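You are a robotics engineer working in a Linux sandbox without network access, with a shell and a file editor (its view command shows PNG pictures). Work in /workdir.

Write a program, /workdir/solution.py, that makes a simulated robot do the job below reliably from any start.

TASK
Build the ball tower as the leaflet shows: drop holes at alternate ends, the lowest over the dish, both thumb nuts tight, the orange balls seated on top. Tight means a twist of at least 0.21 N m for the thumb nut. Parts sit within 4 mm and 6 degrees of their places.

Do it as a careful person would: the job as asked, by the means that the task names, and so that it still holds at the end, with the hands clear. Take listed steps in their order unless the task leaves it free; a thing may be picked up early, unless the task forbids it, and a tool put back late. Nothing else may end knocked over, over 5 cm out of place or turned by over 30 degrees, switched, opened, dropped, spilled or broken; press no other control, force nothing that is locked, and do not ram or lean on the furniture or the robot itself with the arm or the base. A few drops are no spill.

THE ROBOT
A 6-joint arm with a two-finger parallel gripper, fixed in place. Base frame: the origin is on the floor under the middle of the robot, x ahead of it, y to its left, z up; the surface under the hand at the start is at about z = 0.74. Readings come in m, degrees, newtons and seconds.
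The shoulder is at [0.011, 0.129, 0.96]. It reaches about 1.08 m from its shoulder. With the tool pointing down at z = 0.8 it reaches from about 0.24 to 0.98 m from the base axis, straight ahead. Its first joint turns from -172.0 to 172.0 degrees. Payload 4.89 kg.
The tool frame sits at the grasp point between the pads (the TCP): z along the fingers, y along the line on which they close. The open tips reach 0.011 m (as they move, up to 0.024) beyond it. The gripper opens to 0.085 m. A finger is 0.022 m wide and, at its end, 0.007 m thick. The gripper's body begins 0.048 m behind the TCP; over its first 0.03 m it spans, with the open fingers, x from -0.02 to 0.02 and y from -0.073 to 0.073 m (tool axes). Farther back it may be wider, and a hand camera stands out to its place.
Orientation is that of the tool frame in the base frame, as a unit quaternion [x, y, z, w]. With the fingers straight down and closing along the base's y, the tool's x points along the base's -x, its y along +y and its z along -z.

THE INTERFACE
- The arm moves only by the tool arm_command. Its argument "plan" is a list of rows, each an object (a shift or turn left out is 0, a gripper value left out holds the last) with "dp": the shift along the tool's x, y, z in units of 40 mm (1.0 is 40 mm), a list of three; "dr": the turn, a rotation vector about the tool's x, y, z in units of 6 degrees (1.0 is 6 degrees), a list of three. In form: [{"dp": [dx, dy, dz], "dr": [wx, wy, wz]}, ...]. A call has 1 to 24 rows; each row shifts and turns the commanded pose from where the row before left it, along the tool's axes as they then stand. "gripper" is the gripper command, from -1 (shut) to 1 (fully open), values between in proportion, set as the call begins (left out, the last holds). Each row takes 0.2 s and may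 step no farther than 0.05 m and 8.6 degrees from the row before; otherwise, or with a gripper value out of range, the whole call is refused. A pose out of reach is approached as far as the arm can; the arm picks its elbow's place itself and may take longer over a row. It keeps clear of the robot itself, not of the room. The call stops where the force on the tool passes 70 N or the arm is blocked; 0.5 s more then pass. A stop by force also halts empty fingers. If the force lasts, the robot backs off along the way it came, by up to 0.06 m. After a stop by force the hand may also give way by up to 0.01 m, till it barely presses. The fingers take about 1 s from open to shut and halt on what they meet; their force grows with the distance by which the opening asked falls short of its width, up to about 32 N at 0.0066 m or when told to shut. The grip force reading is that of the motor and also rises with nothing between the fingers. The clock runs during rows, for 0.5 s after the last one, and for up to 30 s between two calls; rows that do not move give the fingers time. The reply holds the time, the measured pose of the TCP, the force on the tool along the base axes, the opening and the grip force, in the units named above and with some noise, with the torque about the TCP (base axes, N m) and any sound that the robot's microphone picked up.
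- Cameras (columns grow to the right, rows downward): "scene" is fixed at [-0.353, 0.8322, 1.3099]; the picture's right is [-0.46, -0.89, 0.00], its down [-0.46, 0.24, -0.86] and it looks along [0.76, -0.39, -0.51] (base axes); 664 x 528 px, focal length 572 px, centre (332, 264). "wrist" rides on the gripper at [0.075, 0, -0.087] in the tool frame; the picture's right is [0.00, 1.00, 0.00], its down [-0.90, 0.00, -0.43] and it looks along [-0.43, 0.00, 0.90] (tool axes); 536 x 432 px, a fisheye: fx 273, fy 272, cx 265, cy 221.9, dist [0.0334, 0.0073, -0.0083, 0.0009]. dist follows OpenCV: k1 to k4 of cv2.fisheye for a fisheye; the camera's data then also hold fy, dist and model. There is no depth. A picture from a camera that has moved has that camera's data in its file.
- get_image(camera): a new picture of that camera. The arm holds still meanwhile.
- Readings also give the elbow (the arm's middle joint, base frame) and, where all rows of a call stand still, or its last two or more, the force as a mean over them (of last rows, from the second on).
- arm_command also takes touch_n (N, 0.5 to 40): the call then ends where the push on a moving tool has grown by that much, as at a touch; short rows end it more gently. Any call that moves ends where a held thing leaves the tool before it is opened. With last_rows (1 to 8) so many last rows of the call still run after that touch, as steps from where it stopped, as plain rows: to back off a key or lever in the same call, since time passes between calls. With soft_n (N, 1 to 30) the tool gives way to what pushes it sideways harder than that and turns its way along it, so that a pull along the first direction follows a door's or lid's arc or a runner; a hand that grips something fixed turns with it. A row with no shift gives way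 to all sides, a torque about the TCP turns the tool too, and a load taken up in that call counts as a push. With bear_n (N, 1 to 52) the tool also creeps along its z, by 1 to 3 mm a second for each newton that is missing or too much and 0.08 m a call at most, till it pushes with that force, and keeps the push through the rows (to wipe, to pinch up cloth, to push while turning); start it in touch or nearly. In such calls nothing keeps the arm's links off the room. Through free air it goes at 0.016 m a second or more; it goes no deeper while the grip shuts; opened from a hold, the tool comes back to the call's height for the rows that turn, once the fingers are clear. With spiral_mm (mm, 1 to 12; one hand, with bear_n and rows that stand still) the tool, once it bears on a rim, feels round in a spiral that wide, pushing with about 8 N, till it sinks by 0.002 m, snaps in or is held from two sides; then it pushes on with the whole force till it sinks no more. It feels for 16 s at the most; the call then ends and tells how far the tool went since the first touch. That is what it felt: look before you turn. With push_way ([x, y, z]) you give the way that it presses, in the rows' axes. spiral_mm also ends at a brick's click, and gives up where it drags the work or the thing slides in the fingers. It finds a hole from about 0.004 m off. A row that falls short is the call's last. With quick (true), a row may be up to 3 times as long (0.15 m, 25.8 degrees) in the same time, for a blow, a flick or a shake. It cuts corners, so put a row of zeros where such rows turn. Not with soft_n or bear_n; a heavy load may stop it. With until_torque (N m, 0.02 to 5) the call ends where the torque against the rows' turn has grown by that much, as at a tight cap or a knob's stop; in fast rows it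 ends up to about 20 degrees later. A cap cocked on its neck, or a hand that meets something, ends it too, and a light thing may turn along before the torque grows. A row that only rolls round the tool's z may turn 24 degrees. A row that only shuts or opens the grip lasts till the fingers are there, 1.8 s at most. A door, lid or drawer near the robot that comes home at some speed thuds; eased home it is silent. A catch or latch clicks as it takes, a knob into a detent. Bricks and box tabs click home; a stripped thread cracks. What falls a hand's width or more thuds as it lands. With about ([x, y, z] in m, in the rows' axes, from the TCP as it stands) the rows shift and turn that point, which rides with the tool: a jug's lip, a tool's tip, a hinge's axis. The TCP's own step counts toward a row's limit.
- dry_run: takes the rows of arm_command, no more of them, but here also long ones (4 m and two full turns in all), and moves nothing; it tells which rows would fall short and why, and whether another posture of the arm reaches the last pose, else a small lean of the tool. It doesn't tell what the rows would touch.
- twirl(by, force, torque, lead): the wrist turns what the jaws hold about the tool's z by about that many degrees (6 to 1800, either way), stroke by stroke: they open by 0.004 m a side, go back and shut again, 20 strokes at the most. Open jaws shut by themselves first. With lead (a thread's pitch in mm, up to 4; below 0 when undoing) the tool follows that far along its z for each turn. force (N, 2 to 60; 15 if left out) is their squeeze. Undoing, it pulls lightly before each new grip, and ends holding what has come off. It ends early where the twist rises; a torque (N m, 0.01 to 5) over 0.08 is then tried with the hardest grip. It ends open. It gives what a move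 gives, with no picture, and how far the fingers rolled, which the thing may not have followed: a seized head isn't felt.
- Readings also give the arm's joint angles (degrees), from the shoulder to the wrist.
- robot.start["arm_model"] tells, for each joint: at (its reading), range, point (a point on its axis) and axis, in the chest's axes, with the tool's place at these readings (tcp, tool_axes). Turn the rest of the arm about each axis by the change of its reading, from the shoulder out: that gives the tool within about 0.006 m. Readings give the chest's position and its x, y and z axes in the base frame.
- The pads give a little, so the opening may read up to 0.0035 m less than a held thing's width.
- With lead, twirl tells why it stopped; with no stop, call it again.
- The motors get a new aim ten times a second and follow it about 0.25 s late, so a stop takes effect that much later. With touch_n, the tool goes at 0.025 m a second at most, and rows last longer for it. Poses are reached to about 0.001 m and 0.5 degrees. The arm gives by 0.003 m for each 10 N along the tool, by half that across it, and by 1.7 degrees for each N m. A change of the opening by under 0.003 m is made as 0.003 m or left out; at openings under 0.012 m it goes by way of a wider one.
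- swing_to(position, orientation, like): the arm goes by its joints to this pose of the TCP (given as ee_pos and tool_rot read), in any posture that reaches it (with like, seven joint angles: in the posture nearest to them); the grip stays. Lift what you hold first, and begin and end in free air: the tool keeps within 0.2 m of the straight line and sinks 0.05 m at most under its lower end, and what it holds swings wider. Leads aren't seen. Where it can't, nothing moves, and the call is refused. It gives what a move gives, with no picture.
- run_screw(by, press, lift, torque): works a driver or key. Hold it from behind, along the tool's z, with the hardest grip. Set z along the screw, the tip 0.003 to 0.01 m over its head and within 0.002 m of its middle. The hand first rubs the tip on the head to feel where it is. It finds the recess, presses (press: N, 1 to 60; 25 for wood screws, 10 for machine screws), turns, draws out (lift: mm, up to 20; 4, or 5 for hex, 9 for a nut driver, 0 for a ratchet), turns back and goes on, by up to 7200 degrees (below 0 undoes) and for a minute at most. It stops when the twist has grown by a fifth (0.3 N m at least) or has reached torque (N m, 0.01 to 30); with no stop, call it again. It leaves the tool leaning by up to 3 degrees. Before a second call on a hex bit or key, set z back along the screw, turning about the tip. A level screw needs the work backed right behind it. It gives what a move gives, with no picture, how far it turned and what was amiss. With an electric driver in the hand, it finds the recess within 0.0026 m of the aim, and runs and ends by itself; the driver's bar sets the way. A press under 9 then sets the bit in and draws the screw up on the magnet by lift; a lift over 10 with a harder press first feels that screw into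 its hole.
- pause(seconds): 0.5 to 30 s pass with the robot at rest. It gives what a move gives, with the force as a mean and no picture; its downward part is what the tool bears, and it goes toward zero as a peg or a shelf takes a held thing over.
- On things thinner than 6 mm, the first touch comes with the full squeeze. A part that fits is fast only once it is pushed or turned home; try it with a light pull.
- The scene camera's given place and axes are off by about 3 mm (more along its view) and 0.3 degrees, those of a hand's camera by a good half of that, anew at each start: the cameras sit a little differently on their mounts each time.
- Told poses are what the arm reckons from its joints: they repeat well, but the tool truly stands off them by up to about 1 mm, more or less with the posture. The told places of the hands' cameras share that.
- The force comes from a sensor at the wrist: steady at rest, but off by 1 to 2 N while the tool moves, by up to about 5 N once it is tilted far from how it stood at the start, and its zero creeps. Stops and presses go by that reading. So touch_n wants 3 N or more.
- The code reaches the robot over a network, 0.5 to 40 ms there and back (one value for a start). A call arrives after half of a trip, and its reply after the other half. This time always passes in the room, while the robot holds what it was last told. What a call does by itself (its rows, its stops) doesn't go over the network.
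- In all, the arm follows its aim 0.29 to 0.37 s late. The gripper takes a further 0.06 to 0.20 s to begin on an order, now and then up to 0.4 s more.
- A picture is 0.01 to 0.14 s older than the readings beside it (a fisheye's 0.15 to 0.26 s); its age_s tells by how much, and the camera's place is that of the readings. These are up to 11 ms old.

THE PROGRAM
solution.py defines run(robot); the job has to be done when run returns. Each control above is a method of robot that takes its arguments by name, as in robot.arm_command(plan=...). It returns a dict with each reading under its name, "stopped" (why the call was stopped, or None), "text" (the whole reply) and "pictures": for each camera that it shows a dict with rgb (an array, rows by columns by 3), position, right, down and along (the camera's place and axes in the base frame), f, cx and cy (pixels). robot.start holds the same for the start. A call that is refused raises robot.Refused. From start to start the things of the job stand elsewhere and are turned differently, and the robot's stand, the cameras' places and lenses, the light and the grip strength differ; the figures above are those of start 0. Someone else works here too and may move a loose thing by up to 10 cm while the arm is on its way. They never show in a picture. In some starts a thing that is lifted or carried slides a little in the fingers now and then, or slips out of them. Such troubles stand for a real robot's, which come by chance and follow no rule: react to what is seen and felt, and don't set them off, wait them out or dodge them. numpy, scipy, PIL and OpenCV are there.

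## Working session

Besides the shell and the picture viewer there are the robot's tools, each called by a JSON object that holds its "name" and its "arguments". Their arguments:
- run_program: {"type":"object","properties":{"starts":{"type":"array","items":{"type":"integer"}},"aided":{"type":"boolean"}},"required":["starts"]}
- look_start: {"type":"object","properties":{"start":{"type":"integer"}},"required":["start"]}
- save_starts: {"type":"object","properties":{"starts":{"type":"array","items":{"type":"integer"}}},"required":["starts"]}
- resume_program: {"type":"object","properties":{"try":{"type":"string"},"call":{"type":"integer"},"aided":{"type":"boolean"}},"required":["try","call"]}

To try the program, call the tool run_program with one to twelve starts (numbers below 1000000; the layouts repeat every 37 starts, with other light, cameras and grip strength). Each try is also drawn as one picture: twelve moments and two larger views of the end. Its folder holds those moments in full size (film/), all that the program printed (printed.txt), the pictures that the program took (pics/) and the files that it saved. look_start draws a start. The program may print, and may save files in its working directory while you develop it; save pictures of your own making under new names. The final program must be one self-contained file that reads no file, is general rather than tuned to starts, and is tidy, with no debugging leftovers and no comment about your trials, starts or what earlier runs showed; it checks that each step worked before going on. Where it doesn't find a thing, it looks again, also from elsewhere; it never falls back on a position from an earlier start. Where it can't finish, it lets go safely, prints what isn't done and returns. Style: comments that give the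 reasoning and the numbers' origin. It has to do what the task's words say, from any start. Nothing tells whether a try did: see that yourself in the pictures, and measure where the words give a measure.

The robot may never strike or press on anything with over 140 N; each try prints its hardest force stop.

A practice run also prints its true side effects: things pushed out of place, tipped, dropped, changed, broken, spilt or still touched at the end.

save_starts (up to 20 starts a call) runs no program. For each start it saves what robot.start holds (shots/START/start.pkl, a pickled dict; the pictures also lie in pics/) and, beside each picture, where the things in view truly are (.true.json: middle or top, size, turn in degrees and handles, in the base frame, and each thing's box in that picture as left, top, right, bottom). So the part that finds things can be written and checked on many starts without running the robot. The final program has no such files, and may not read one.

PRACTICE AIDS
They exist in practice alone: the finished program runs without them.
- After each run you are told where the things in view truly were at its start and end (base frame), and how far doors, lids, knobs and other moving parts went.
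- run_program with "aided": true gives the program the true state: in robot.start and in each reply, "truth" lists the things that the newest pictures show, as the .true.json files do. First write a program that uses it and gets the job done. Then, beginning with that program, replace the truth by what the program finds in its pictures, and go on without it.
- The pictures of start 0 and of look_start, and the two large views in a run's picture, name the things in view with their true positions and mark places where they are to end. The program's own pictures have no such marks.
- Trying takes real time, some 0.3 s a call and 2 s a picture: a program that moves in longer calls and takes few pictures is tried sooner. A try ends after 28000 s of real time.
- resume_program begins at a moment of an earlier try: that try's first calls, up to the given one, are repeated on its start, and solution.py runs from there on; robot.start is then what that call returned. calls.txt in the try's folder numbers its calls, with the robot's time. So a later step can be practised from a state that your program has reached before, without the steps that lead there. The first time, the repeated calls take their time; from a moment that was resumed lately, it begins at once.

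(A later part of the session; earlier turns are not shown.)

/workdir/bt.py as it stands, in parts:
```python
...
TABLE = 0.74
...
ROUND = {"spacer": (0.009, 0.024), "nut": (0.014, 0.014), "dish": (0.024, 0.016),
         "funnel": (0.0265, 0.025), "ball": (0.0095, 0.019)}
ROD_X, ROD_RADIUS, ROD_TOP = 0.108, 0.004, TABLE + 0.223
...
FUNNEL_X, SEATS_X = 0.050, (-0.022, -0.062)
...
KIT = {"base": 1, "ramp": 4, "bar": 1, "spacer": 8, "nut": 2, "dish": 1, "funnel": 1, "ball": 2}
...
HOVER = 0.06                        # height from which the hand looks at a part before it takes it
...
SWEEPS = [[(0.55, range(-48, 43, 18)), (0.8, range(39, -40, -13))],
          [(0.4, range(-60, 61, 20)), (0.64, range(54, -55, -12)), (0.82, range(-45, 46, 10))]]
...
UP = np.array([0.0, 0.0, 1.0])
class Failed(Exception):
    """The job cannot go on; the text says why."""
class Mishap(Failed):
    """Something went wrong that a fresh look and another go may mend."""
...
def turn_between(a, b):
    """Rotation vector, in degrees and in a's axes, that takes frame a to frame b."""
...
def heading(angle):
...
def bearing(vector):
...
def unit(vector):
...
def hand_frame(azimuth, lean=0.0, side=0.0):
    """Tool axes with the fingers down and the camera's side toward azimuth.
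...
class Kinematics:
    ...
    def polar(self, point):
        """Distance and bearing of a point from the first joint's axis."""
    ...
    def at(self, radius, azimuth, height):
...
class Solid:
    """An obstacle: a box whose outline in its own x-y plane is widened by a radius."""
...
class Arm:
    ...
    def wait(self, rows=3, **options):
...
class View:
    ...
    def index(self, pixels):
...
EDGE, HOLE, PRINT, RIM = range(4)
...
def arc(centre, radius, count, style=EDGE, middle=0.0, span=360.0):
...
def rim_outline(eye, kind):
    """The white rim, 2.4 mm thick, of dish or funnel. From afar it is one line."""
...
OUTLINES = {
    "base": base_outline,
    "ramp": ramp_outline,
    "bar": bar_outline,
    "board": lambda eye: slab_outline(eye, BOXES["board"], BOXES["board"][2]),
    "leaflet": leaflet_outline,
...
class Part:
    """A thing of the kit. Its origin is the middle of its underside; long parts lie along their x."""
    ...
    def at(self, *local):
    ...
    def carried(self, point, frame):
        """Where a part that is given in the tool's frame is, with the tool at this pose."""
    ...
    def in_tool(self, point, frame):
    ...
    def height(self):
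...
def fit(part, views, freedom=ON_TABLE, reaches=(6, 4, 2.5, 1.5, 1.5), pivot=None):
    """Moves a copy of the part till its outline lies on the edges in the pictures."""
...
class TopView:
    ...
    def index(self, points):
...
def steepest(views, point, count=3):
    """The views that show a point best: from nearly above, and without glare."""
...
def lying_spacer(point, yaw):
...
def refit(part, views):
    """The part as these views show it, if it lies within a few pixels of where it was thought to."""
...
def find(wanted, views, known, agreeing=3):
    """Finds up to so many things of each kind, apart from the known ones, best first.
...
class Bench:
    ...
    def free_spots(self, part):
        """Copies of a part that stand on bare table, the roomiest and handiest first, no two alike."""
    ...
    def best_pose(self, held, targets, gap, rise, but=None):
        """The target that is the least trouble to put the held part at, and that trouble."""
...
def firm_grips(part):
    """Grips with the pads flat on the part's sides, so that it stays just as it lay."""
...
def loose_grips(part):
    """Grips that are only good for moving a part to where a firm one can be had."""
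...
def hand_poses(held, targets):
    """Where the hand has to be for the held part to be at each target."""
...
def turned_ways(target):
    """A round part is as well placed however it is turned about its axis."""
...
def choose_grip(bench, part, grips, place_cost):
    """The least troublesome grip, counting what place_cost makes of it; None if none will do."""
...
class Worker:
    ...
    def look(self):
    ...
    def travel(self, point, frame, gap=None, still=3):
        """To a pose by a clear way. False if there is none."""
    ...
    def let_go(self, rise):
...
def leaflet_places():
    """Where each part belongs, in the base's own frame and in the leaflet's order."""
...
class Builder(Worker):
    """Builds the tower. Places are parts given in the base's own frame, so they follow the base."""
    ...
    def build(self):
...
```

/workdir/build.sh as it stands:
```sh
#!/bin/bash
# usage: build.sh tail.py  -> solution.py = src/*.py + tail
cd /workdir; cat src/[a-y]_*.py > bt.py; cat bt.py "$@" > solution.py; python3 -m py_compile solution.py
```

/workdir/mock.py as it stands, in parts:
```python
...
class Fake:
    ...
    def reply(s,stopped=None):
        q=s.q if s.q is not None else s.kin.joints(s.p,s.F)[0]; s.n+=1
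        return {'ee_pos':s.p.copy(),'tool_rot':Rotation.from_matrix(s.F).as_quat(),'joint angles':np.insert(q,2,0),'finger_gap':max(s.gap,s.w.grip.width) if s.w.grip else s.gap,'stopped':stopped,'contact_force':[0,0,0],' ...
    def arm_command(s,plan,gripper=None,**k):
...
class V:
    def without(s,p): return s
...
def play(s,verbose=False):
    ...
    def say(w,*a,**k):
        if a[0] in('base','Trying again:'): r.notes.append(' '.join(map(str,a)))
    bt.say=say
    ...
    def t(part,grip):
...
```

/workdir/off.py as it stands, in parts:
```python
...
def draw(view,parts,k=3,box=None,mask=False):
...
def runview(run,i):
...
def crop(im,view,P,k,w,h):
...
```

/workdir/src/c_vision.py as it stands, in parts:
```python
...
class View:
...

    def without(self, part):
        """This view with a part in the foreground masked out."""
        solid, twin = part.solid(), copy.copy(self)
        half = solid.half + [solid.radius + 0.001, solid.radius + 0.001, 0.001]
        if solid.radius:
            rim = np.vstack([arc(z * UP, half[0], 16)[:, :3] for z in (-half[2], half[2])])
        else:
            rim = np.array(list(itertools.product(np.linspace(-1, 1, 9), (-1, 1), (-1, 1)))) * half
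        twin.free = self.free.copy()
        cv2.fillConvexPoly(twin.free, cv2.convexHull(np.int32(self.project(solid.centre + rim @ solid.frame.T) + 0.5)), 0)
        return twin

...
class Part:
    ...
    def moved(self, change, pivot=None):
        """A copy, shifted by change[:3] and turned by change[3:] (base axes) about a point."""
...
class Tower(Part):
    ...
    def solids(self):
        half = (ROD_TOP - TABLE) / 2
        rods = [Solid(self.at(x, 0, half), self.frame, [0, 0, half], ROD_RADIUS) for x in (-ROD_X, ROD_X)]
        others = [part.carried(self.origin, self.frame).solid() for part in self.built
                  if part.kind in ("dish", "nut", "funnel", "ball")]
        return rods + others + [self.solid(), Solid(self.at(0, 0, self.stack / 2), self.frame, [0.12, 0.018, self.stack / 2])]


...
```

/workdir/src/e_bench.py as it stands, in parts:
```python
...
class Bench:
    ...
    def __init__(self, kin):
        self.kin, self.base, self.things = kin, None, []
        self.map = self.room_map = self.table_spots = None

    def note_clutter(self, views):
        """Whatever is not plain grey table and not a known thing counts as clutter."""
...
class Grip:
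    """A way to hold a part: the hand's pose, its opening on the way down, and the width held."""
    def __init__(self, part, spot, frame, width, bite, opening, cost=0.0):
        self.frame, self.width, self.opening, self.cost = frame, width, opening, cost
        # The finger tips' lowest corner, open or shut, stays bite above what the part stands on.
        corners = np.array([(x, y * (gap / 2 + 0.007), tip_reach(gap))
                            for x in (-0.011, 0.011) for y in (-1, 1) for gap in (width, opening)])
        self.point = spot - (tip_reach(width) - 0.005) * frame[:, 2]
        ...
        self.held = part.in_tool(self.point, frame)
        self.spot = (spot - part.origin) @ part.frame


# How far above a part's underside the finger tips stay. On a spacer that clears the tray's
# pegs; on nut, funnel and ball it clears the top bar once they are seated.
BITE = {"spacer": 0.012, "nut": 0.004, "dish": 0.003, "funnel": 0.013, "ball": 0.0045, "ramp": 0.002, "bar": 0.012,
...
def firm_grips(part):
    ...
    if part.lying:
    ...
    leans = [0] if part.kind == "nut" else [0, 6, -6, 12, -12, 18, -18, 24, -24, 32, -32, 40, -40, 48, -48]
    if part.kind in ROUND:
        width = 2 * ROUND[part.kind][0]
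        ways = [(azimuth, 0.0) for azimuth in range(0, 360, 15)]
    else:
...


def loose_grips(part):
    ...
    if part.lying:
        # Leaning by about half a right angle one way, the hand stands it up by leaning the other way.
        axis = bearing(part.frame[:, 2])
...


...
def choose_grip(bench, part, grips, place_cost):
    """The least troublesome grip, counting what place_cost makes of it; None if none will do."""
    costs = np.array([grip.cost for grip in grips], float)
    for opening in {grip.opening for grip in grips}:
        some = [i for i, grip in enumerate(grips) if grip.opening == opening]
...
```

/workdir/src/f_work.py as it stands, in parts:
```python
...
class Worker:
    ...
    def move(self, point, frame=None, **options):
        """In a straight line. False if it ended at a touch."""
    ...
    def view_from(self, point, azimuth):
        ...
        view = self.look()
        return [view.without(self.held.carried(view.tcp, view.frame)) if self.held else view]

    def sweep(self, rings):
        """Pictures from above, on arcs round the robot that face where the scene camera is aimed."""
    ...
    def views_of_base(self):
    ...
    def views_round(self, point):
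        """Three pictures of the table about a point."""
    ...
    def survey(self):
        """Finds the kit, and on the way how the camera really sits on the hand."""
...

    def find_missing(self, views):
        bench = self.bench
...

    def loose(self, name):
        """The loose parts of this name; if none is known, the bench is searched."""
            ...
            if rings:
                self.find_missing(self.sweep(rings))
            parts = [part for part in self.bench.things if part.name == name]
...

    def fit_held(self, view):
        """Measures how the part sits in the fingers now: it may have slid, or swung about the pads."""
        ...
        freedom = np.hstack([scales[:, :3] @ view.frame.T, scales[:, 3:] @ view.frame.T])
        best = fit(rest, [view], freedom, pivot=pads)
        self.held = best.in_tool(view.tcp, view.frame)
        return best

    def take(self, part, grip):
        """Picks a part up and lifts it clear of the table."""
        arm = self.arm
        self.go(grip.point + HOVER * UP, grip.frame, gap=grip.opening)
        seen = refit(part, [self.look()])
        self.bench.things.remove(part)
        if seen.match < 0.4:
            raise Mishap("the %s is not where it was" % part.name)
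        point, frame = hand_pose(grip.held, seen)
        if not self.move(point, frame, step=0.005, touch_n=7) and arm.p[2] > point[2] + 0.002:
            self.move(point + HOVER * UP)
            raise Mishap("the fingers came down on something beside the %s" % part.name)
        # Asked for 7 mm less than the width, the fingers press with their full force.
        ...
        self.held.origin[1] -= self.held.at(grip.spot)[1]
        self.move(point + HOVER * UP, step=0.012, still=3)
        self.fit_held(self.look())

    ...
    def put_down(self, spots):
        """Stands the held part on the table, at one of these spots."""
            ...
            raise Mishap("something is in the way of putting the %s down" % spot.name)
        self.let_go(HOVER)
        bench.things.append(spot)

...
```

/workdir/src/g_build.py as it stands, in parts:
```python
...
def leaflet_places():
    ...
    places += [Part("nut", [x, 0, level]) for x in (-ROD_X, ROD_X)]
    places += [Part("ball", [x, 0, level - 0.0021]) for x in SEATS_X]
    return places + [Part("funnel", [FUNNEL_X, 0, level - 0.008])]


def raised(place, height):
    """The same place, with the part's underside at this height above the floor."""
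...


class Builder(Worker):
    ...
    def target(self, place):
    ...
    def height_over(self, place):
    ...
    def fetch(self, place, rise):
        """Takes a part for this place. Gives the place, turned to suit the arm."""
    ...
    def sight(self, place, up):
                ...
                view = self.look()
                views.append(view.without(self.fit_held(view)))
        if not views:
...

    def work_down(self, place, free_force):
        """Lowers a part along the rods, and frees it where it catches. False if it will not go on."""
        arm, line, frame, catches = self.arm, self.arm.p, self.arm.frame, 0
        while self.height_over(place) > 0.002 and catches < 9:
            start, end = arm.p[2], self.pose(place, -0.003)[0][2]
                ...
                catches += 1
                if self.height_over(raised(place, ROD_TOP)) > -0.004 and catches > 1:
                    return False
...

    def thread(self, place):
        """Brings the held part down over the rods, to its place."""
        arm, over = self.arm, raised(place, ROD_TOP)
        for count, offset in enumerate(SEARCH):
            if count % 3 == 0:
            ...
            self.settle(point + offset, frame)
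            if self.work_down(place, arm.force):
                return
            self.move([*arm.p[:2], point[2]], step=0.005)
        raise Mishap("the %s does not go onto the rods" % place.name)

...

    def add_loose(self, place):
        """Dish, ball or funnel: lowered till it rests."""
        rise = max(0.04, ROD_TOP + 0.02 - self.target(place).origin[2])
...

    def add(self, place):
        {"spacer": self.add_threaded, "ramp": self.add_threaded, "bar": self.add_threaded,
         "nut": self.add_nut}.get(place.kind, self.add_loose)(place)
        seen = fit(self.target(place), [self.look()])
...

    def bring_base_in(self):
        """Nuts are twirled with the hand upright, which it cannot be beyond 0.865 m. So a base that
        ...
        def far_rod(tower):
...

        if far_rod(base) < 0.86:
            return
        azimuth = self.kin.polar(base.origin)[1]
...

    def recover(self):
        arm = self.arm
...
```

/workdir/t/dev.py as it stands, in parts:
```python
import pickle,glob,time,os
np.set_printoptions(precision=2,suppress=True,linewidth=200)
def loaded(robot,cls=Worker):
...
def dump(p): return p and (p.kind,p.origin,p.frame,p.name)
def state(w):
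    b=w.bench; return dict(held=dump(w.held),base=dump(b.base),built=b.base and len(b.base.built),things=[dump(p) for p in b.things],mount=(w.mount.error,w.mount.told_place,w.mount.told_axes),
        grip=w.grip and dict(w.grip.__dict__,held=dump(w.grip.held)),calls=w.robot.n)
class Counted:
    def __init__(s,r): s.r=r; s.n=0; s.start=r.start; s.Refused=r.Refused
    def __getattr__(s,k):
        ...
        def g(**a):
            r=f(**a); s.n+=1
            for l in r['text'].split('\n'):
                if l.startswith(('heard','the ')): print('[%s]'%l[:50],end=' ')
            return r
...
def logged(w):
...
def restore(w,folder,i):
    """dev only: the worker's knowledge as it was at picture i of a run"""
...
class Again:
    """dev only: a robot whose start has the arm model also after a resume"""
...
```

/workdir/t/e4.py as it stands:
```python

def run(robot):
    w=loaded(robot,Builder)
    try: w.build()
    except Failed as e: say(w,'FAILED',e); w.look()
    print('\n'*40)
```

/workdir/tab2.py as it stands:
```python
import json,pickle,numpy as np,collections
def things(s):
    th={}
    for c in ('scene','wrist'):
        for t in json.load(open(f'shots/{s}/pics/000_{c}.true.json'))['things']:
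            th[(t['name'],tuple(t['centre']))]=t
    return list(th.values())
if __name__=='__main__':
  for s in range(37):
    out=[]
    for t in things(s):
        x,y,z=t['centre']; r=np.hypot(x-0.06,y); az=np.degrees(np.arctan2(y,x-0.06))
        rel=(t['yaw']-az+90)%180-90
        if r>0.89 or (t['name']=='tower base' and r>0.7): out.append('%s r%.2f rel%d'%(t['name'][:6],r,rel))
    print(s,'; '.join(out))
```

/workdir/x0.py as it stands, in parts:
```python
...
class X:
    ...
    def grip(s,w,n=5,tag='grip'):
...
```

View /workdir/v/a.png

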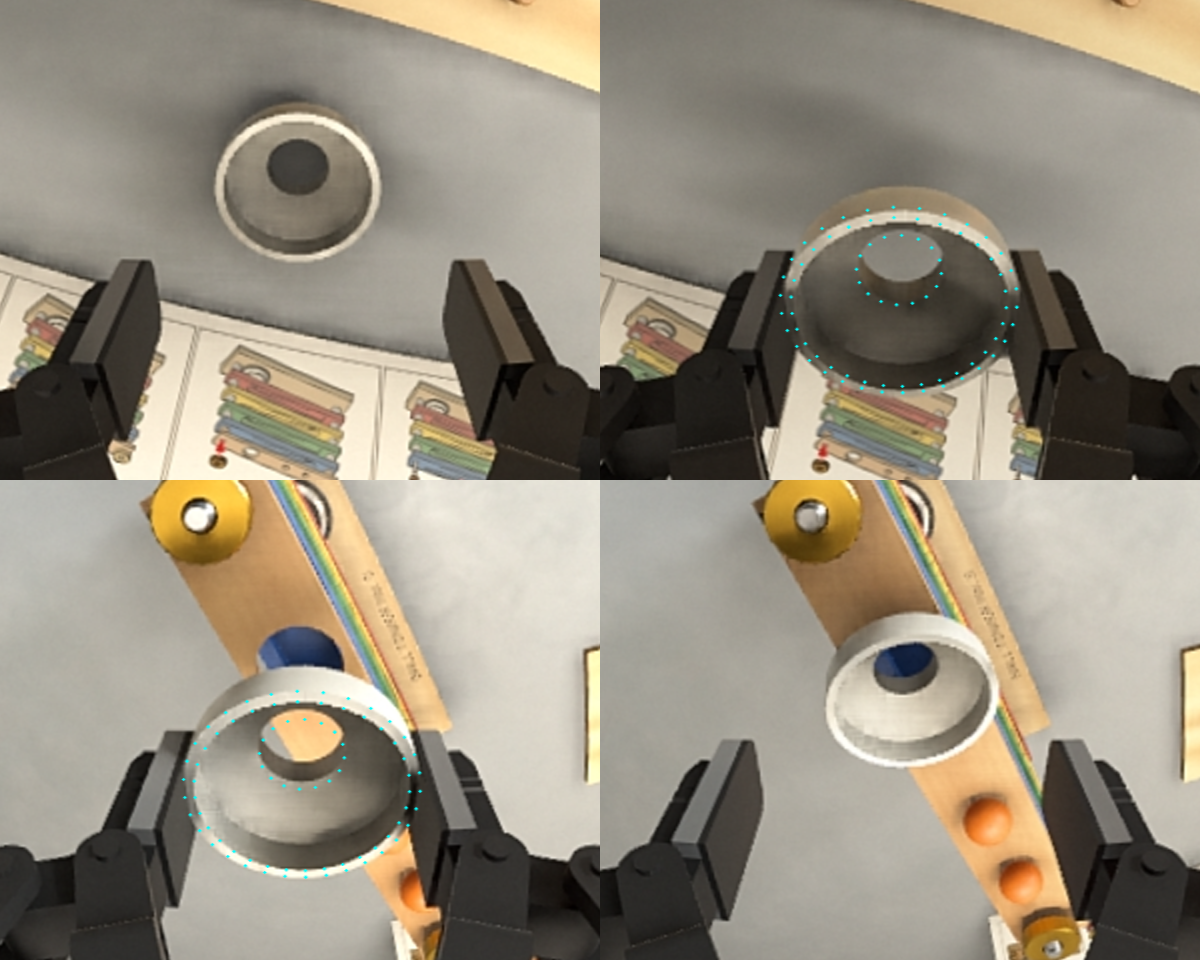

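```bash
cd /workdir && cat > /tmp/n5.py <<'E'
import sys; sys.path.insert(0,'/workdir')
from off import *
FR=np.diag([.005,.005,.01,0,0,0])[:3]
v=runview('030',18); f=[p for p in v.things if p.kind=='funnel'][0]
def circ(v,c,r,style=EDGE):
    OUTLINES['tmp']=lambda eye: arc(0*UP,r,40,style); ROUND['tmp']=(r,0.001)
    p=fit(Part('tmp',c),[v],FR,(5,3,2,1.5,1.5)); return p.origin*1000,p.match
g=fit(f,[v],FR); print('table',g.origin*1000,g.match)
OUTLINES['rim']=lambda eye: rim_outline(eye,'funnel'); ROUND['rim']=ROUND['funnel']
g=fit(Part('rim',f.origin),[v],FR); print('rim',g.origin*1000,g.match)
v=runview('030',21); t=leaflet_places()[-1].carried(v.base.origin,v.base.frame); print(t.origin*1000)
for dz in (0,.004,.008):
    g=fit(Part('rim',t.origin+dz*UP),[v],FR); print('rim',g.origin*1000,g.match)
for i in (19,20):
    v=runview('030',i); g=fit(Part('rim',v.held.origin),[v],FR); print('held',v.held.in_tool(v.tcp,v.frame).origin*1000,g.in_tool(v.tcp,v.frame).origin*1000,g.match,v.gap)
E
python3 /tmp/n5.py
cat > t/e8.py <<'E'

def run(robot):
    w=restore(logged(Builder(Again(robot))),'/workdir/runs/030_start39',21); arm=w.arm
    w.bench.base.built=leaflet_places(); b=w.bench.base
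    for az in (b.yaw+90,b.yaw-90):
        for lean in (50,40,30):
            if w.travel(b.at(FUNNEL_X,0,0)+.245*UP+.09*heading(az),hand_frame(az+180,-lean)): w.look(); break
E
cp runs/023_start39/map.pkl runs/030_start39/ 2>/dev/null; ./build.sh t/dev.py t/e8.py; tail -2 runs/030_start39/calls.txt
```

```text
table [389.93 748.2  739.61] 0.7588520935718561
rim [389.96 748.25 739.67] 0.8702962946544381
[341.76 331.4  938.  ]
rim [341.53 331.96 938.78] 0.3847172024654635
rim [340.99 331.61 943.33] 0.3937597122227237
rim [342.27 332.23 941.91] 0.33469137534654675
held [ 0.33 -0.   33.  ] [-0.05  0.81 31.93] 0.8088584952564998 0.0508
held [-0.61  0.75 32.42] [-0.42  0.74 32.17] 0.7903345625337123 0.0508
415 1174.0 s arm_command
416 1174.0 s get_image
```

{"name": "resume_program", "arguments": {"try": "030_start39", "call": 416, "aided": true}}

```text
start 39: the program ran to its end; ended at 1191 s after 8 calls; force stops 0; side effects: none; picture: runs/031_start39/film.png
truly, at the start (base frame, m): tower base middle [0.369, 0.372, 0.851], turned -123.0 degrees; catch dish middle [0.307, 0.831, 0.748], turned 79.0 degrees; metal spacer middle [0.224, 0.467, 0.752], turned -144.0 degrees; metal spacer middle [0.521, 0.509, 0.752], turned -179.0 degrees; red tower ramp middle [0.716, 0.264, 0.747], turned -47.0 degrees; metal spacer middle [0.468, 0.645, 0.752], turned -132.0 degrees; metal spacer middle [0.592, 0.44, 0.752], turned 78.0 degrees; yellow tower ramp middle [0.793, 0.445, 0.747], turned 133.0 degrees; metal spacer middle [0.285, 0.616, 0.76], turned 119.0 degrees; metal spacer middle [0.158, 0.699, 0.752], turned -131.0 degrees; green tower ramp middle [0.578, 0.279, 0.747], turned 141.0 degrees; metal spacer middle [0.353, 0.493,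 0.752], turned 37.0 degrees; metal spacer middle [0.119, 0.8, 0.752], turned 25.0 degrees; blue tower ramp middle [0.751, 0.368, 0.747], turned 132.0 degrees; top bar middle [0.678, 0.568, 0.754], turned 38.0 degrees; orange ball middle [0.245, 0.523, 0.749], turned -13.0 degrees
truly, at the end (base frame, m): tower base middle [0.369, 0.372, 0.851], turned -123.0 degrees; catch dish middle [0.332, 0.315, 0.769], turned 169.0 degrees; metal spacer middle [0.429, 0.462, 0.773], turned -157.0 degrees; metal spacer middle [0.309, 0.282, 0.812], turned -149.0 degrees; red tower ramp middle [0.369, 0.372, 0.792], turned -123.0 degrees; metal spacer middle [0.429, 0.462, 0.89], turned -128.0 degrees; metal spacer middle [0.428, 0.463, 0.851], turned 95.0 degrees; yellow tower ramp middle [0.369, 0.373, 0.831], turned 57.0 degrees; metal spacer middle [0.429, 0.462, 0.812], turned 84.0 degrees; metal spacer middle [0.31, 0.282, 0.851], turned -119.0 degrees; green tower ramp middle [0.369, 0.373, 0.87], turned -123.0 degrees; metal spacer middle [0.31, 0.282, 0.773], turned 51.0 degrees; metal spacer middle [0.31, 0.282, 0.89], turned -28.0 degrees; blue tower ramp middle [0.369, 0.372, 0.909], turned 57.0 degrees; top bar middle [0.369, 0.373, 0.931], turned -123.0 degrees; orange ball middle [0.381, 0.391, 0.951], turned -28.0 degrees
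```

```bash
cd /workdir && cat > /tmp/n1.py <<'E'
import sys; sys.path.insert(0,'/workdir')
from off import *
ims=[]
for run,i in (('030',21),('031',0),('031',1)):
    v=runview(run,i); t=leaflet_places()[-1].carried(v.base.origin,v.base.frame); im=draw(v,[t],4); ims.append(crop(im,v,t.centre,4,540,480))
cv2.imwrite('/workdir/v/a.png',np.hstack(ims))
E
python3 /tmp/n1.py
```

```text
(no output)
```

View /workdir/v/a.png

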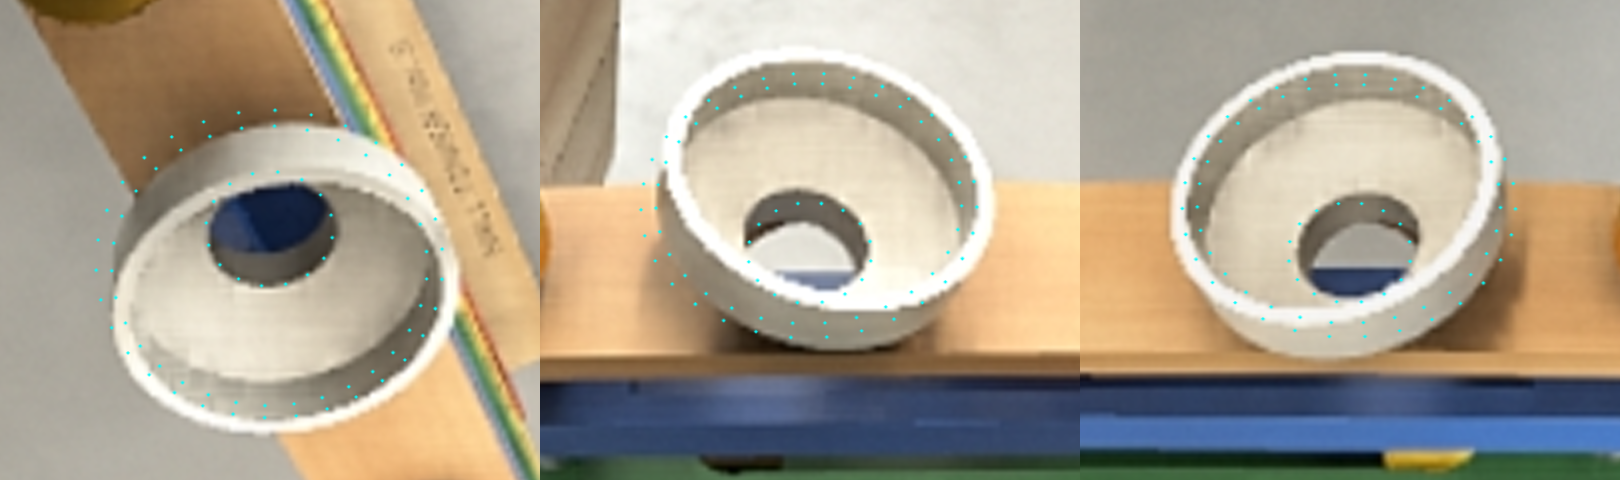

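```bash
cd /workdir && python3 - <<'E'
p='/workdir/src/g_build.py'; s=open(p).read()
s=s.replace('''    def work_down(self, place, free_force):
        """Lowers a part along the rods, and frees it where it catches. False if it will not go on."""
        arm, line, frame, catches = self.arm, self.arm.p, self.arm.frame, 0
''','''    def work_down(self, place, over):
        """Lowers a part to its place, and frees it where it catches. False if it will not go in."""
        arm, catches = self.arm, 0
        line, frame, free_force = arm.p, arm.frame, arm.force
''')
s=s.replace('self.height_over(raised(place, ROD_TOP)) > -0.004 and catches > 1','self.height_over(over) > -0.004 and catches > 1')
s=s.replace('''    def thread(self, place):
        """Brings the held part down over the rods, to its place."""
        arm, over = self.arm, raised(place, ROD_TOP)
''','''    def thread(self, place, mouth=ROD_TOP):
        """Brings the held part down over the rods, or into a hole whose mouth is at this height."""
        arm, over = self.arm, raised(place, mouth)
''').replace('self.work_down(place, arm.force)','self.work_down(place, over)')
s=s.replace('"the %s does not go onto the rods"','"the %s does not go in"')
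s=s.replace('''    def add_loose(self, place):
        """Dish, ball or funnel: lowered till it rests."""''','''    def add_funnel(self, place):
        self.thread(self.fetch(place, 0.045), TABLE + self.bench.base.stack)
        self.let_go(0.045)

    def add_loose(self, place):
        """The dish or a ball: lowered till it rests."""''')
s=s.replace('"nut": self.add_nut}','"nut": self.add_nut, "funnel": self.add_funnel}').replace('level - 0.0021','level - 0.004')
open(p,'w').write(s)
E
./build.sh t/dev.py t/e4.py; cat > /tmp/n4.py <<'E'
import sys; sys.path.insert(0,'/workdir')
from mock import *
w=play(16,True); b=w.bench; part=[p for p in b.things if p.lying][0]
place=raised(leaflet_places()[len(b.base.built)],ROD_TOP-.062); T=turned_ways(w.target(place)); print(len(b.base.built),w.kin.polar(T[0].origin))
def grip_for(part): return choose_grip(b, part, firm_grips(part), lambda held, gap: b.best_pose(held, T, gap, .087)[1])
S=[t[0] for t in itertools.islice(b.free_spots(part),6)]
for sp in S: print(w.kin.polar(sp.origin),grip_for(sp) is not None,[round(float(b.best_pose(g.held,turned_ways(sp),.034,HOVER,part)[1]),1) for g in loose_grips(part)[-4:]])
g=loose_grips(part)[-1]; P,Fr=hand_poses(g.held,turned_ways(S[0])); print(Fr[0],P[0],part.frame[:,2])
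E
python3 /tmp/n4.py | cut -c1-300
```

```text
16 L16 FAILED the spacer lies where the hand cannot get at it 442s cpu3 base [-33.54 -28.48  -0.     0.     0.     0.  ] 0.01697056274847714 0.8564813093940951 base 1 [0. 0. 0.] dish(12,0) spac(0,0) red(6,0) spac(-6,0) spac(6,0) yell(18,0) spac(0,0) gree(0,0) spac(-6,0)
11 (np.float64(0.6422764322656473), np.float64(39.105368946537844))
(np.float64(0.6017792043683751), np.float64(63.559921684647406)) True [inf, inf, inf, inf]
(np.float64(0.6019004764191412), np.float64(16.88603472956618)) True [inf, inf, inf, inf]
(np.float64(0.6023318130494356), np.float64(21.09958013890992)) True [inf, inf, inf, inf]
(np.float64(0.5975108962240588), np.float64(58.75263485748569)) True [inf, inf, inf, inf]
(np.float64(0.5933771695834863), np.float64(25.86192216742439)) True [inf, inf, inf, inf]
(np.float64(0.5698665120961637), np.float64(55.35674325573754)) True [inf, inf, inf, inf]
[[ 0.71  0.    0.71]
 [ 0.    1.   -0.  ]
 [-0.71  0.    0.71]] [0.31 0.54 0.74] [0.6 0.8 0. ]
```

```bash
cd /workdir && python3 - <<'E'
p='/workdir/src/e_bench.py'; s=open(p).read()
a=s.index('        # Leaning by about half a right'); b=s.index('    if part.kind in ROUND:\n        width = 2 * ROUND[part.kind][0]\n        return [Grip(part, part.origin, hand')
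s=s[:a]+'''        # Leaning by about half a right angle toward the end that is to be the top, the hand
        # stands the spacer up by leaning as far the other way.
        ends = [lying_spacer(part.centre, bearing(part.frame[:, 2]) + flip) for flip in (0, 180)]
        return [Grip(end, end.centre + 0.002 * end.frame[:, 2], hand_frame(bearing(np.sign(lean) * end.frame[:, 2]), lean),
                     0.018, 0.0015, 0.034, abs(abs(lean + 7) - 45) / 10)
                for end in ends for lean in (-65, -58, -52, -45, -38, 25, 32, 38, 45, 52)]
'''+s[b:]
s=s.replace('''        self.frame, self.width, self.opening, self.cost = frame, width, opening, cost
''','''        self.part, self.frame, self.width, self.opening, self.cost = part, frame, width, opening, cost
''')
open(p,'w').write(s)
p='/workdir/src/f_work.py'; s=open(p).read()
s=s.replace('seen = refit(part, [self.look()])','seen = refit(grip.part, [self.look()])')
open(p,'w').write(s)
p='/workdir/t/dev.py'; s=open(p).read()
s=s.replace("held=dump(w.grip.held))","held=dump(w.grip.held),part=None)")
open(p,'w').write(s)
E
./build.sh t/dev.py t/e4.py; python3 mock.py 16 0 5 44 8 9 48 | cut -c1-300
cat > t/e8.py <<'E'

def run(robot):
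    w=restore(logged(Builder(Again(robot))),'/workdir/runs/030_start39',17); arm=w.arm
    w.bench.base.built=leaflet_places()[:18]; b=w.bench.base
    try: w.build()
    except Failed as e: say(w,'FAILED',e); w.look()
    b=w.bench.base
    for az in (b.yaw+90,b.yaw-90):
        for lean in (50,40,30):
            if w.travel(b.at(FUNNEL_X,0,0)+.245*UP+.09*heading(az),hand_frame(az+180,-lean)): w.look(); break
E
./build.sh t/dev.py t/e8.py; sed -n 398,400p runs/030_start39/calls.txt
```

```text
16 L16 ok 1121s cpu8 base [-33.54 -28.48  -0.     0.     0.     0.  ] 0.01697056274847714 0.8564813093940951 base 1 [0. 0. 0.] spacL(-38,0) down blue(0,36W) down bar(0,20) down
0 L0 ok 1032s cpu6 spacL(45,0) down
5 L5 ok 1030s cpu8 yell(0,20W) down spacL(-38,0) down bar(24,0)
44 L7 ok 1018s cpu6 spacL(52,0) down
8 L8 ok 1077s cpu7 spacL(45,0) down bar(-30,-24) down
9 L9 ok 1076s cpu9 red(0,28W) down spacL(-38,0) down bar(0,12) down
48 L11 ok 1066s cpu7 yell(0,24W) down spacL(-32,0) down
398 1141.2 s arm_command
399 1141.2 s get_image
400 1143.8 s arm_command
```

{"name": "resume_program", "arguments": {"try": "030_start39", "call": 399, "aided": true}}

```text
start 39: the program ran to its end; ended at 1196 s after 28 calls; force stops 0; side effects: none; picture: runs/032_start39/film.png
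truly, at the start (base frame, m): tower base middle [0.369, 0.372, 0.851], turned -123.0 degrees; catch dish middle [0.307, 0.831, 0.748], turned 79.0 degrees; metal spacer middle [0.224, 0.467, 0.752], turned -144.0 degrees; metal spacer middle [0.521, 0.509, 0.752], turned -179.0 degrees; red tower ramp middle [0.716, 0.264, 0.747], turned -47.0 degrees; metal spacer middle [0.468, 0.645, 0.752], turned -132.0 degrees; metal spacer middle [0.592, 0.44, 0.752], turned 78.0 degrees; yellow tower ramp middle [0.793, 0.445, 0.747], turned 133.0 degrees; metal spacer middle [0.285, 0.616, 0.76], turned 119.0 degrees; metal spacer middle [0.158, 0.699, 0.752], turned -131.0 degrees; green tower ramp middle [0.578, 0.279, 0.747], turned 141.0 degrees; metal spacer middle [0.353, 0.493, 0.752], turned 37.0 degrees; metal spacer middle [0.119, 0.8, 0.752], turned 25.0 degrees; blue tower ramp middle [0.751, 0.368, 0.747], turned 132.0 degrees; top bar middle [0.678, 0.568, 0.754], turned 38.0 degrees; orange ball middle [0.245, 0.523, 0.749], turned -13.0 degrees
truly, at the end (base frame, m): tower base middle [0.369, 0.372, 0.851], turned -123.0 degrees; catch dish middle [0.332, 0.315, 0.769], turned 169.0 degrees; metal spacer middle [0.429, 0.462, 0.773], turned -157.0 degrees; metal spacer middle [0.309, 0.282, 0.812], turned -149.0 degrees; red tower ramp middle [0.369, 0.372, 0.792], turned -123.0 degrees; metal spacer middle [0.429, 0.462, 0.89], turned -128.0 degrees; metal spacer middle [0.428, 0.463, 0.851], turned 95.0 degrees; yellow tower ramp middle [0.369, 0.373, 0.831], turned 57.0 degrees; metal spacer middle [0.429, 0.462, 0.812], turned 84.0 degrees; metal spacer middle [0.31, 0.282, 0.851], turned -119.0 degrees; green tower ramp middle [0.369, 0.373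, 0.87], turned -123.0 degrees; metal spacer middle [0.31, 0.282, 0.773], turned 51.0 degrees; metal spacer middle [0.31, 0.282, 0.89], turned -28.0 degrees; blue tower ramp middle [0.369, 0.372, 0.909], turned 57.0 degrees; top bar middle [0.369, 0.373, 0.931], turned -123.0 degrees; orange ball middle [0.381, 0.391, 0.951], turned -28.0 degrees
sight 0.75 [-0.21 -0.88] settle 3 [0.23 0.19] 0.0 
   down 0.73 [ 0.1  -0.56  0.52] False 
 seated funnel 0.69 [0.83 0.68] | t1179 c20 v3
```

```bash
cd /workdir && cat > /tmp/n1.py <<'E'
import sys; sys.path.insert(0,'/workdir')
from off import *
ims=[]; n=len(glob.glob('/workdir/runs/032*/view*')); V=[]
for i in (n-3,n-2,n-1):
    v=runview('032',i); t=leaflet_places()[-1].carried(v.base.origin,v.base.frame); im=draw(v,[t],4); ims.append(crop(im,v,t.centre,4,500,400)); V.append(v)
cv2.imwrite('/workdir/v/a.png',np.hstack(ims))
g=fit(t,V,np.diag([.005,.005,.01,5,5,0])[:5]); print((g.origin-t.origin)*1000,g.frame[:,2],g.match)
E
python3 /tmp/n1.py
```

```text
[-0.82 -0.79  0.36] [0.04 0.05 1.  ] 0.4359405608168842
```

View /workdir/v/a.png

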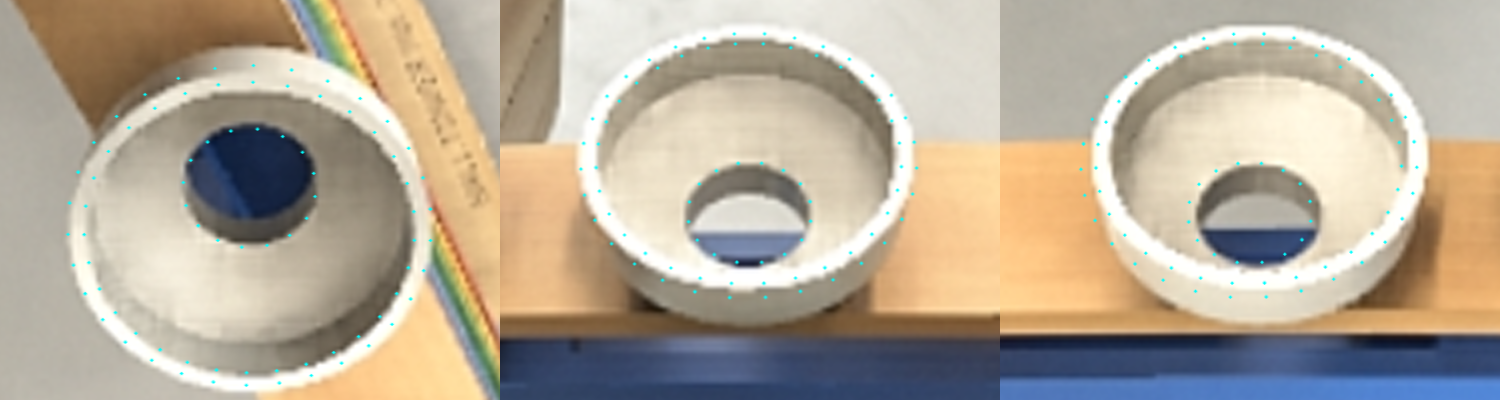

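```bash
cd /workdir
python3 - <<'E'
p='/workdir/src/c_vision.py'; s=open(p).read()
s=s.replace('''    def without(self, part):
        """This view with a part in the foreground masked out."""
        solid, twin = part.solid(), copy.copy(self)
''','''    def without(self, solid):
        """This view with something in the foreground masked out."""
        twin = copy.copy(self)
''')
s=s.replace('''        return rods + others + [self.solid(), Solid(self.at(0, 0, self.stack / 2), self.frame, [0.12, 0.018, self.stack / 2])]
''','''        return rods + others + [self.solid(), self.stack_solid()]

    def stack_solid(self):
        return Solid(self.at(0, 0, self.stack / 2), self.frame, [0.12, 0.018, self.stack / 2])
''')
open(p,'w').write(s)

p='/workdir/src/e_bench.py'; s=open(p).read()
s=s.replace('''        self.map = self.room_map = self.table_spots = None
''','''        self.map = self.room_map = self.table_spots = None
        self.failed_grips = []
''')
s=s.replace('''    costs = np.array([grip.cost for grip in grips], float)
''','''    costs = np.array([grip.cost + 3.0 * sum(grip.is_like(other) for other in bench.failed_grips) for grip in grips])
''')
s=s.replace('''        self.spot = (spot - part.origin) @ part.frame
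''','''        self.spot = (spot - part.origin) @ part.frame

    def is_like(self, other):
        return np.hypot(*(self.point - other.point)[:2]) < 0.012 and abs(self.frame[:, 1] @ other.frame[:, 1]) > 0.85
''')
open(p,'w').write(s)

p='/workdir/src/f_work.py'; s=open(p).read()
s=s.replace('view.without(self.held.carried(view.tcp, view.frame))','view.without(self.held.carried(view.tcp, view.frame).solid())')
a=s.index('    def find_missing'); b=s.index('    def loose(')
s=s[:a]+'''    def find_base(self):
        """Looks for the base where it was, else about that place, else all over the bench. Gives the pictures."""
        bench = self.bench
        views = self.views_of_base()
        for look_further in (lambda: [], lambda: self.views_round(bench.base.origin), lambda: self.sweep(SWEEPS[0])):
            views += look_further()
            for guess in [bench.base] + (find({"base": 1}, views, []) if views else []):
                tower = copy.copy(bench.base)
                tower.origin, tower.frame = guess.origin, guess.frame
                seen_in = steepest(views, tower.centre, 4)
                tower = fit(tower, seen_in) if seen_in else None
                if tower and tower.match > 0.5:
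                    bench.base = tower
                    return views
        raise Failed("the tower's base is nowhere to be seen")

    def review(self, views):
        """Forgets the parts that these pictures show to be gone, and looks for all that are missing."""
        bench = self.bench
        views = [view.without(bench.base.stack_solid()) for view in views]
        for part in list(bench.things):
            seen_in = [view for view in steepest(views, part.centre) if unit(view.eye - part.centre)[2] > 0.85]
            if part.kind in KIT and len(seen_in) == 3 and refit(part, seen_in).match < 0.35:
                say(self, 'gone', part.name, refit(part, seen_in).match)
                bench.things.remove(part)
        known = [part.kind for part in bench.things + bench.base.built + [bench.base]]
        missing = {kind: count - known.count(kind) for kind, count in KIT.items() if count > known.count(kind)}
        if views and missing:
            bench.things += find(missing, views, bench.things + [bench.base])
            say(self, 'missing', missing, 'found', [(p.name, p.centre, round(p.match, 2)) for p in bench.things[len(known) - len(bench.base.built) - 1:]])

'''+s[b:]
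s=s.replace('self.find_missing(self.sweep(rings))','self.review(self.sweep(rings))')
s=s.replace('''        best = fit(rest, [view], freedom, pivot=pads)
''','''        best = fit(rest, [view], freedom, pivot=pads)
        if best.match < 0.6:
            for sink, swing in itertools.product((0, 0.004, 0.008), (0, 6, -6, 13, -13)):
                other = fit(rest.moved(np.append(-sink * UP, swing * view.frame[:, 1]), pads), [view], freedom, pivot=pads)
                best = other if other.match > best.match + 0.08 else best
        d = best.in_tool(view.tcp, view.frame)
        say(self, 'held', best.match, (d.centre - self.held.centre) * 1000, turn_between(self.held.frame, d.frame) @ self.held.frame.T, end=' ')
''')
s=s.replace('''            self.move(point + HOVER * UP)
            raise Mishap("the fingers came''','''            self.bench.failed_grips.append(grip)
            raise Mishap("the fingers came''')
s=s.replace('''        self.bench.things.remove(part)
        if seen.match < 0.4:''','''        self.bench.things.remove(part)
        say(self, 'take', part.name, 'L' * int(part.lying), np.degrees(np.arcsin(grip.frame[2, :2])).round(), seen.match, (seen.centre - part.centre)[:2] * 1000, end=' ')
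        if seen.match < 0.4:''')
s=s.replace('''        self.move(point + HOVER * UP, step=0.012, still=3)
''','''        say(self, 'gap', arm.gap * 1000, arm.reply['grasp_force'], end=' ')
        self.move(point + HOVER * UP, step=0.012, still=3)
''')
s=s.replace('''        self.let_go(HOVER)
        bench.things.append(spot)''','''        say(self, 'put', (arm.p[2] - point[2]) * 1000)
        self.let_go(HOVER)
        bench.things.append(spot)''')
open(p,'w').write(s)

p='/workdir/src/g_build.py'; s=open(p).read()
s=s.replace('view.without(self.fit_held(view))','view.without(self.fit_held(view).solid())')
a=s.index('    def add(self, place):'); b=s.index('    def bring_base_in')
s=s[:a]+'''    def is_seated(self, place, views):
        """Whether any of these pictures shows the part in its place."""
        target = self.target(place)
        fits = [fit(target, [view]) for view in views]
        say(self, '\\n SEATED', place.name, np.array([[seen.match, np.linalg.norm(seen.origin - target.origin) * 1000] for seen in fits]).ravel())
        return any(seen.match > SEEN[place.kind] and np.linalg.norm(seen.origin - target.origin) < 0.0035 for seen in fits)

    def add(self, place):
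        {"spacer": self.add_threaded, "ramp": self.add_threaded, "bar": self.add_threaded,
         "nut": self.add_nut, "funnel": self.add_funnel}.get(place.kind, self.add_loose)(place)
        if not self.is_seated(place, [self.look()]):
            raise Mishap("the %s is not to be seen in its place" % place.name)

'''+s[b:]
a=s.index('    def recover(self)')
s=s[:a]+'''    def get_clear(self):
        """Straight up: off the rods, or away from the things on the table."""
        arm, base = self.arm, self.bench.base
        if not self.held:
            arm.wait(3, gap=max(arm.gap, self.grip.opening if self.grip else 0))
        by_tower = base and np.hypot(*(arm.p - base.origin)[:2]) < 0.14
        arm.line([*arm.p[:2], max(arm.p[2], ROD_TOP + 0.06 if by_tower else TABLE + 0.1)], step=0.01, still=2)

    def empty_hand(self):
        if self.held:
            spots = [spot for twins in itertools.islice(self.bench.free_spots(self.held), 6) for spot in twins]
            self.put_down([way for spot in spots for way in turned_ways(spot)])

    def recover(self, place):
        """Gets the hand clear and empty and looks at the bench anew. True if the part is in place after all."""
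        bench, spot = self.bench, self.arm.p
        self.get_clear()
        views = self.find_base()
        self.empty_hand()
        self.review(views + self.views_round(spot))
        loose = sum(part.kind == place.kind for part in bench.things + bench.base.built)
        return loose < KIT[place.kind] and self.is_seated(place, views)

    def build_in(self, place):
        for attempt in range(6):
            try:
                if not (attempt and self.recover(place)):
                    self.bring_base_in()
                    self.add(place)
                self.bench.base.built.append(place)
                return
            except Mishap as mishap:
                say(self, "\\nMISHAP", mishap)
        raise Failed("the %s could not be built in" % place.name)

    def build(self):
        for place in leaflet_places()[len(self.bench.base.built):]:
            self.build_in(place)
'''
s=s.replace('''def raised(place''','''# How well a part's outline has to match for it to count as in its place.
SEEN = {"dish": 0.5, "spacer": 0.36, "ramp": 0.5, "bar": 0.5, "nut": 0.3, "ball": 0.4, "funnel": 0.52}


def raised(place''')
s=s.replace("        if far_rod(base) < 0.86:\n","        if far_rod(base) < 0.866 or base.built:\n")
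open(p,'w').write(s)
p='/workdir/mock.py'; s=open(p).read()
s=s.replace("'fingers rolled':1080}","'fingers rolled':1080,'grasp_force':0}").replace("'Trying again:'","'\\nMISHAP'")
open(p,'w').write(s)
p='/workdir/t/dev.py'; s=open(p).read()
s=s.replace("r=f(**a); s.n+=1\n","r=f(**a); s.n+=1; s.truth=r.get('truth')\n").replace("calls=w.robot.n)","calls=w.robot.n,truth=w.robot.truth)").replace("s.n=0; s.start","s.n=0; s.truth=None; s.start")
s=s.replace("if l.startswith(('heard','the ')):","if l.startswith(('heard','the ')) and not (l=='heard: thud' and 'gripper' in a and a['gripper']>-.5):")
s=s.replace("np.set_printoptions(precision=2,","np.set_printoptions(legacy='1.25',precision=2,")
open(p,'w').write(s)
E
cat > t/e9.py <<'E'

def run(robot):
    w=logged(Builder(robot)); t0=time.process_time()
    try:
        w.survey(); say(w,'survey',w.mount.error*[1e3,1e3,1e3,1,1,1],' '.join('%s%s%d'%(p.name[:3],'L'*int(p.lying),100*p.match) for p in w.bench.things))
        w.build(); res='DONE'
    except Failed as e:
        res='FAILED %s'%e; say(w,res); w.look()
    print(' '*3000); print(res,'cpu %.0f'%(time.process_time()-t0))
E
./build.sh t/dev.py t/e9.py; python3 mock.py 12 38 | cut -c1-200
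```

```text
12 L12 ok 1046s cpu8 base [-43.62  -5.77  -0.     0.     0.     0.  ] 0.007711630617800357 0.8621657297749402 base 1 [0. 0. 0.] bar(0,20) down
38 L1 ok 1032s cpu7 bar(0,-20) down
```

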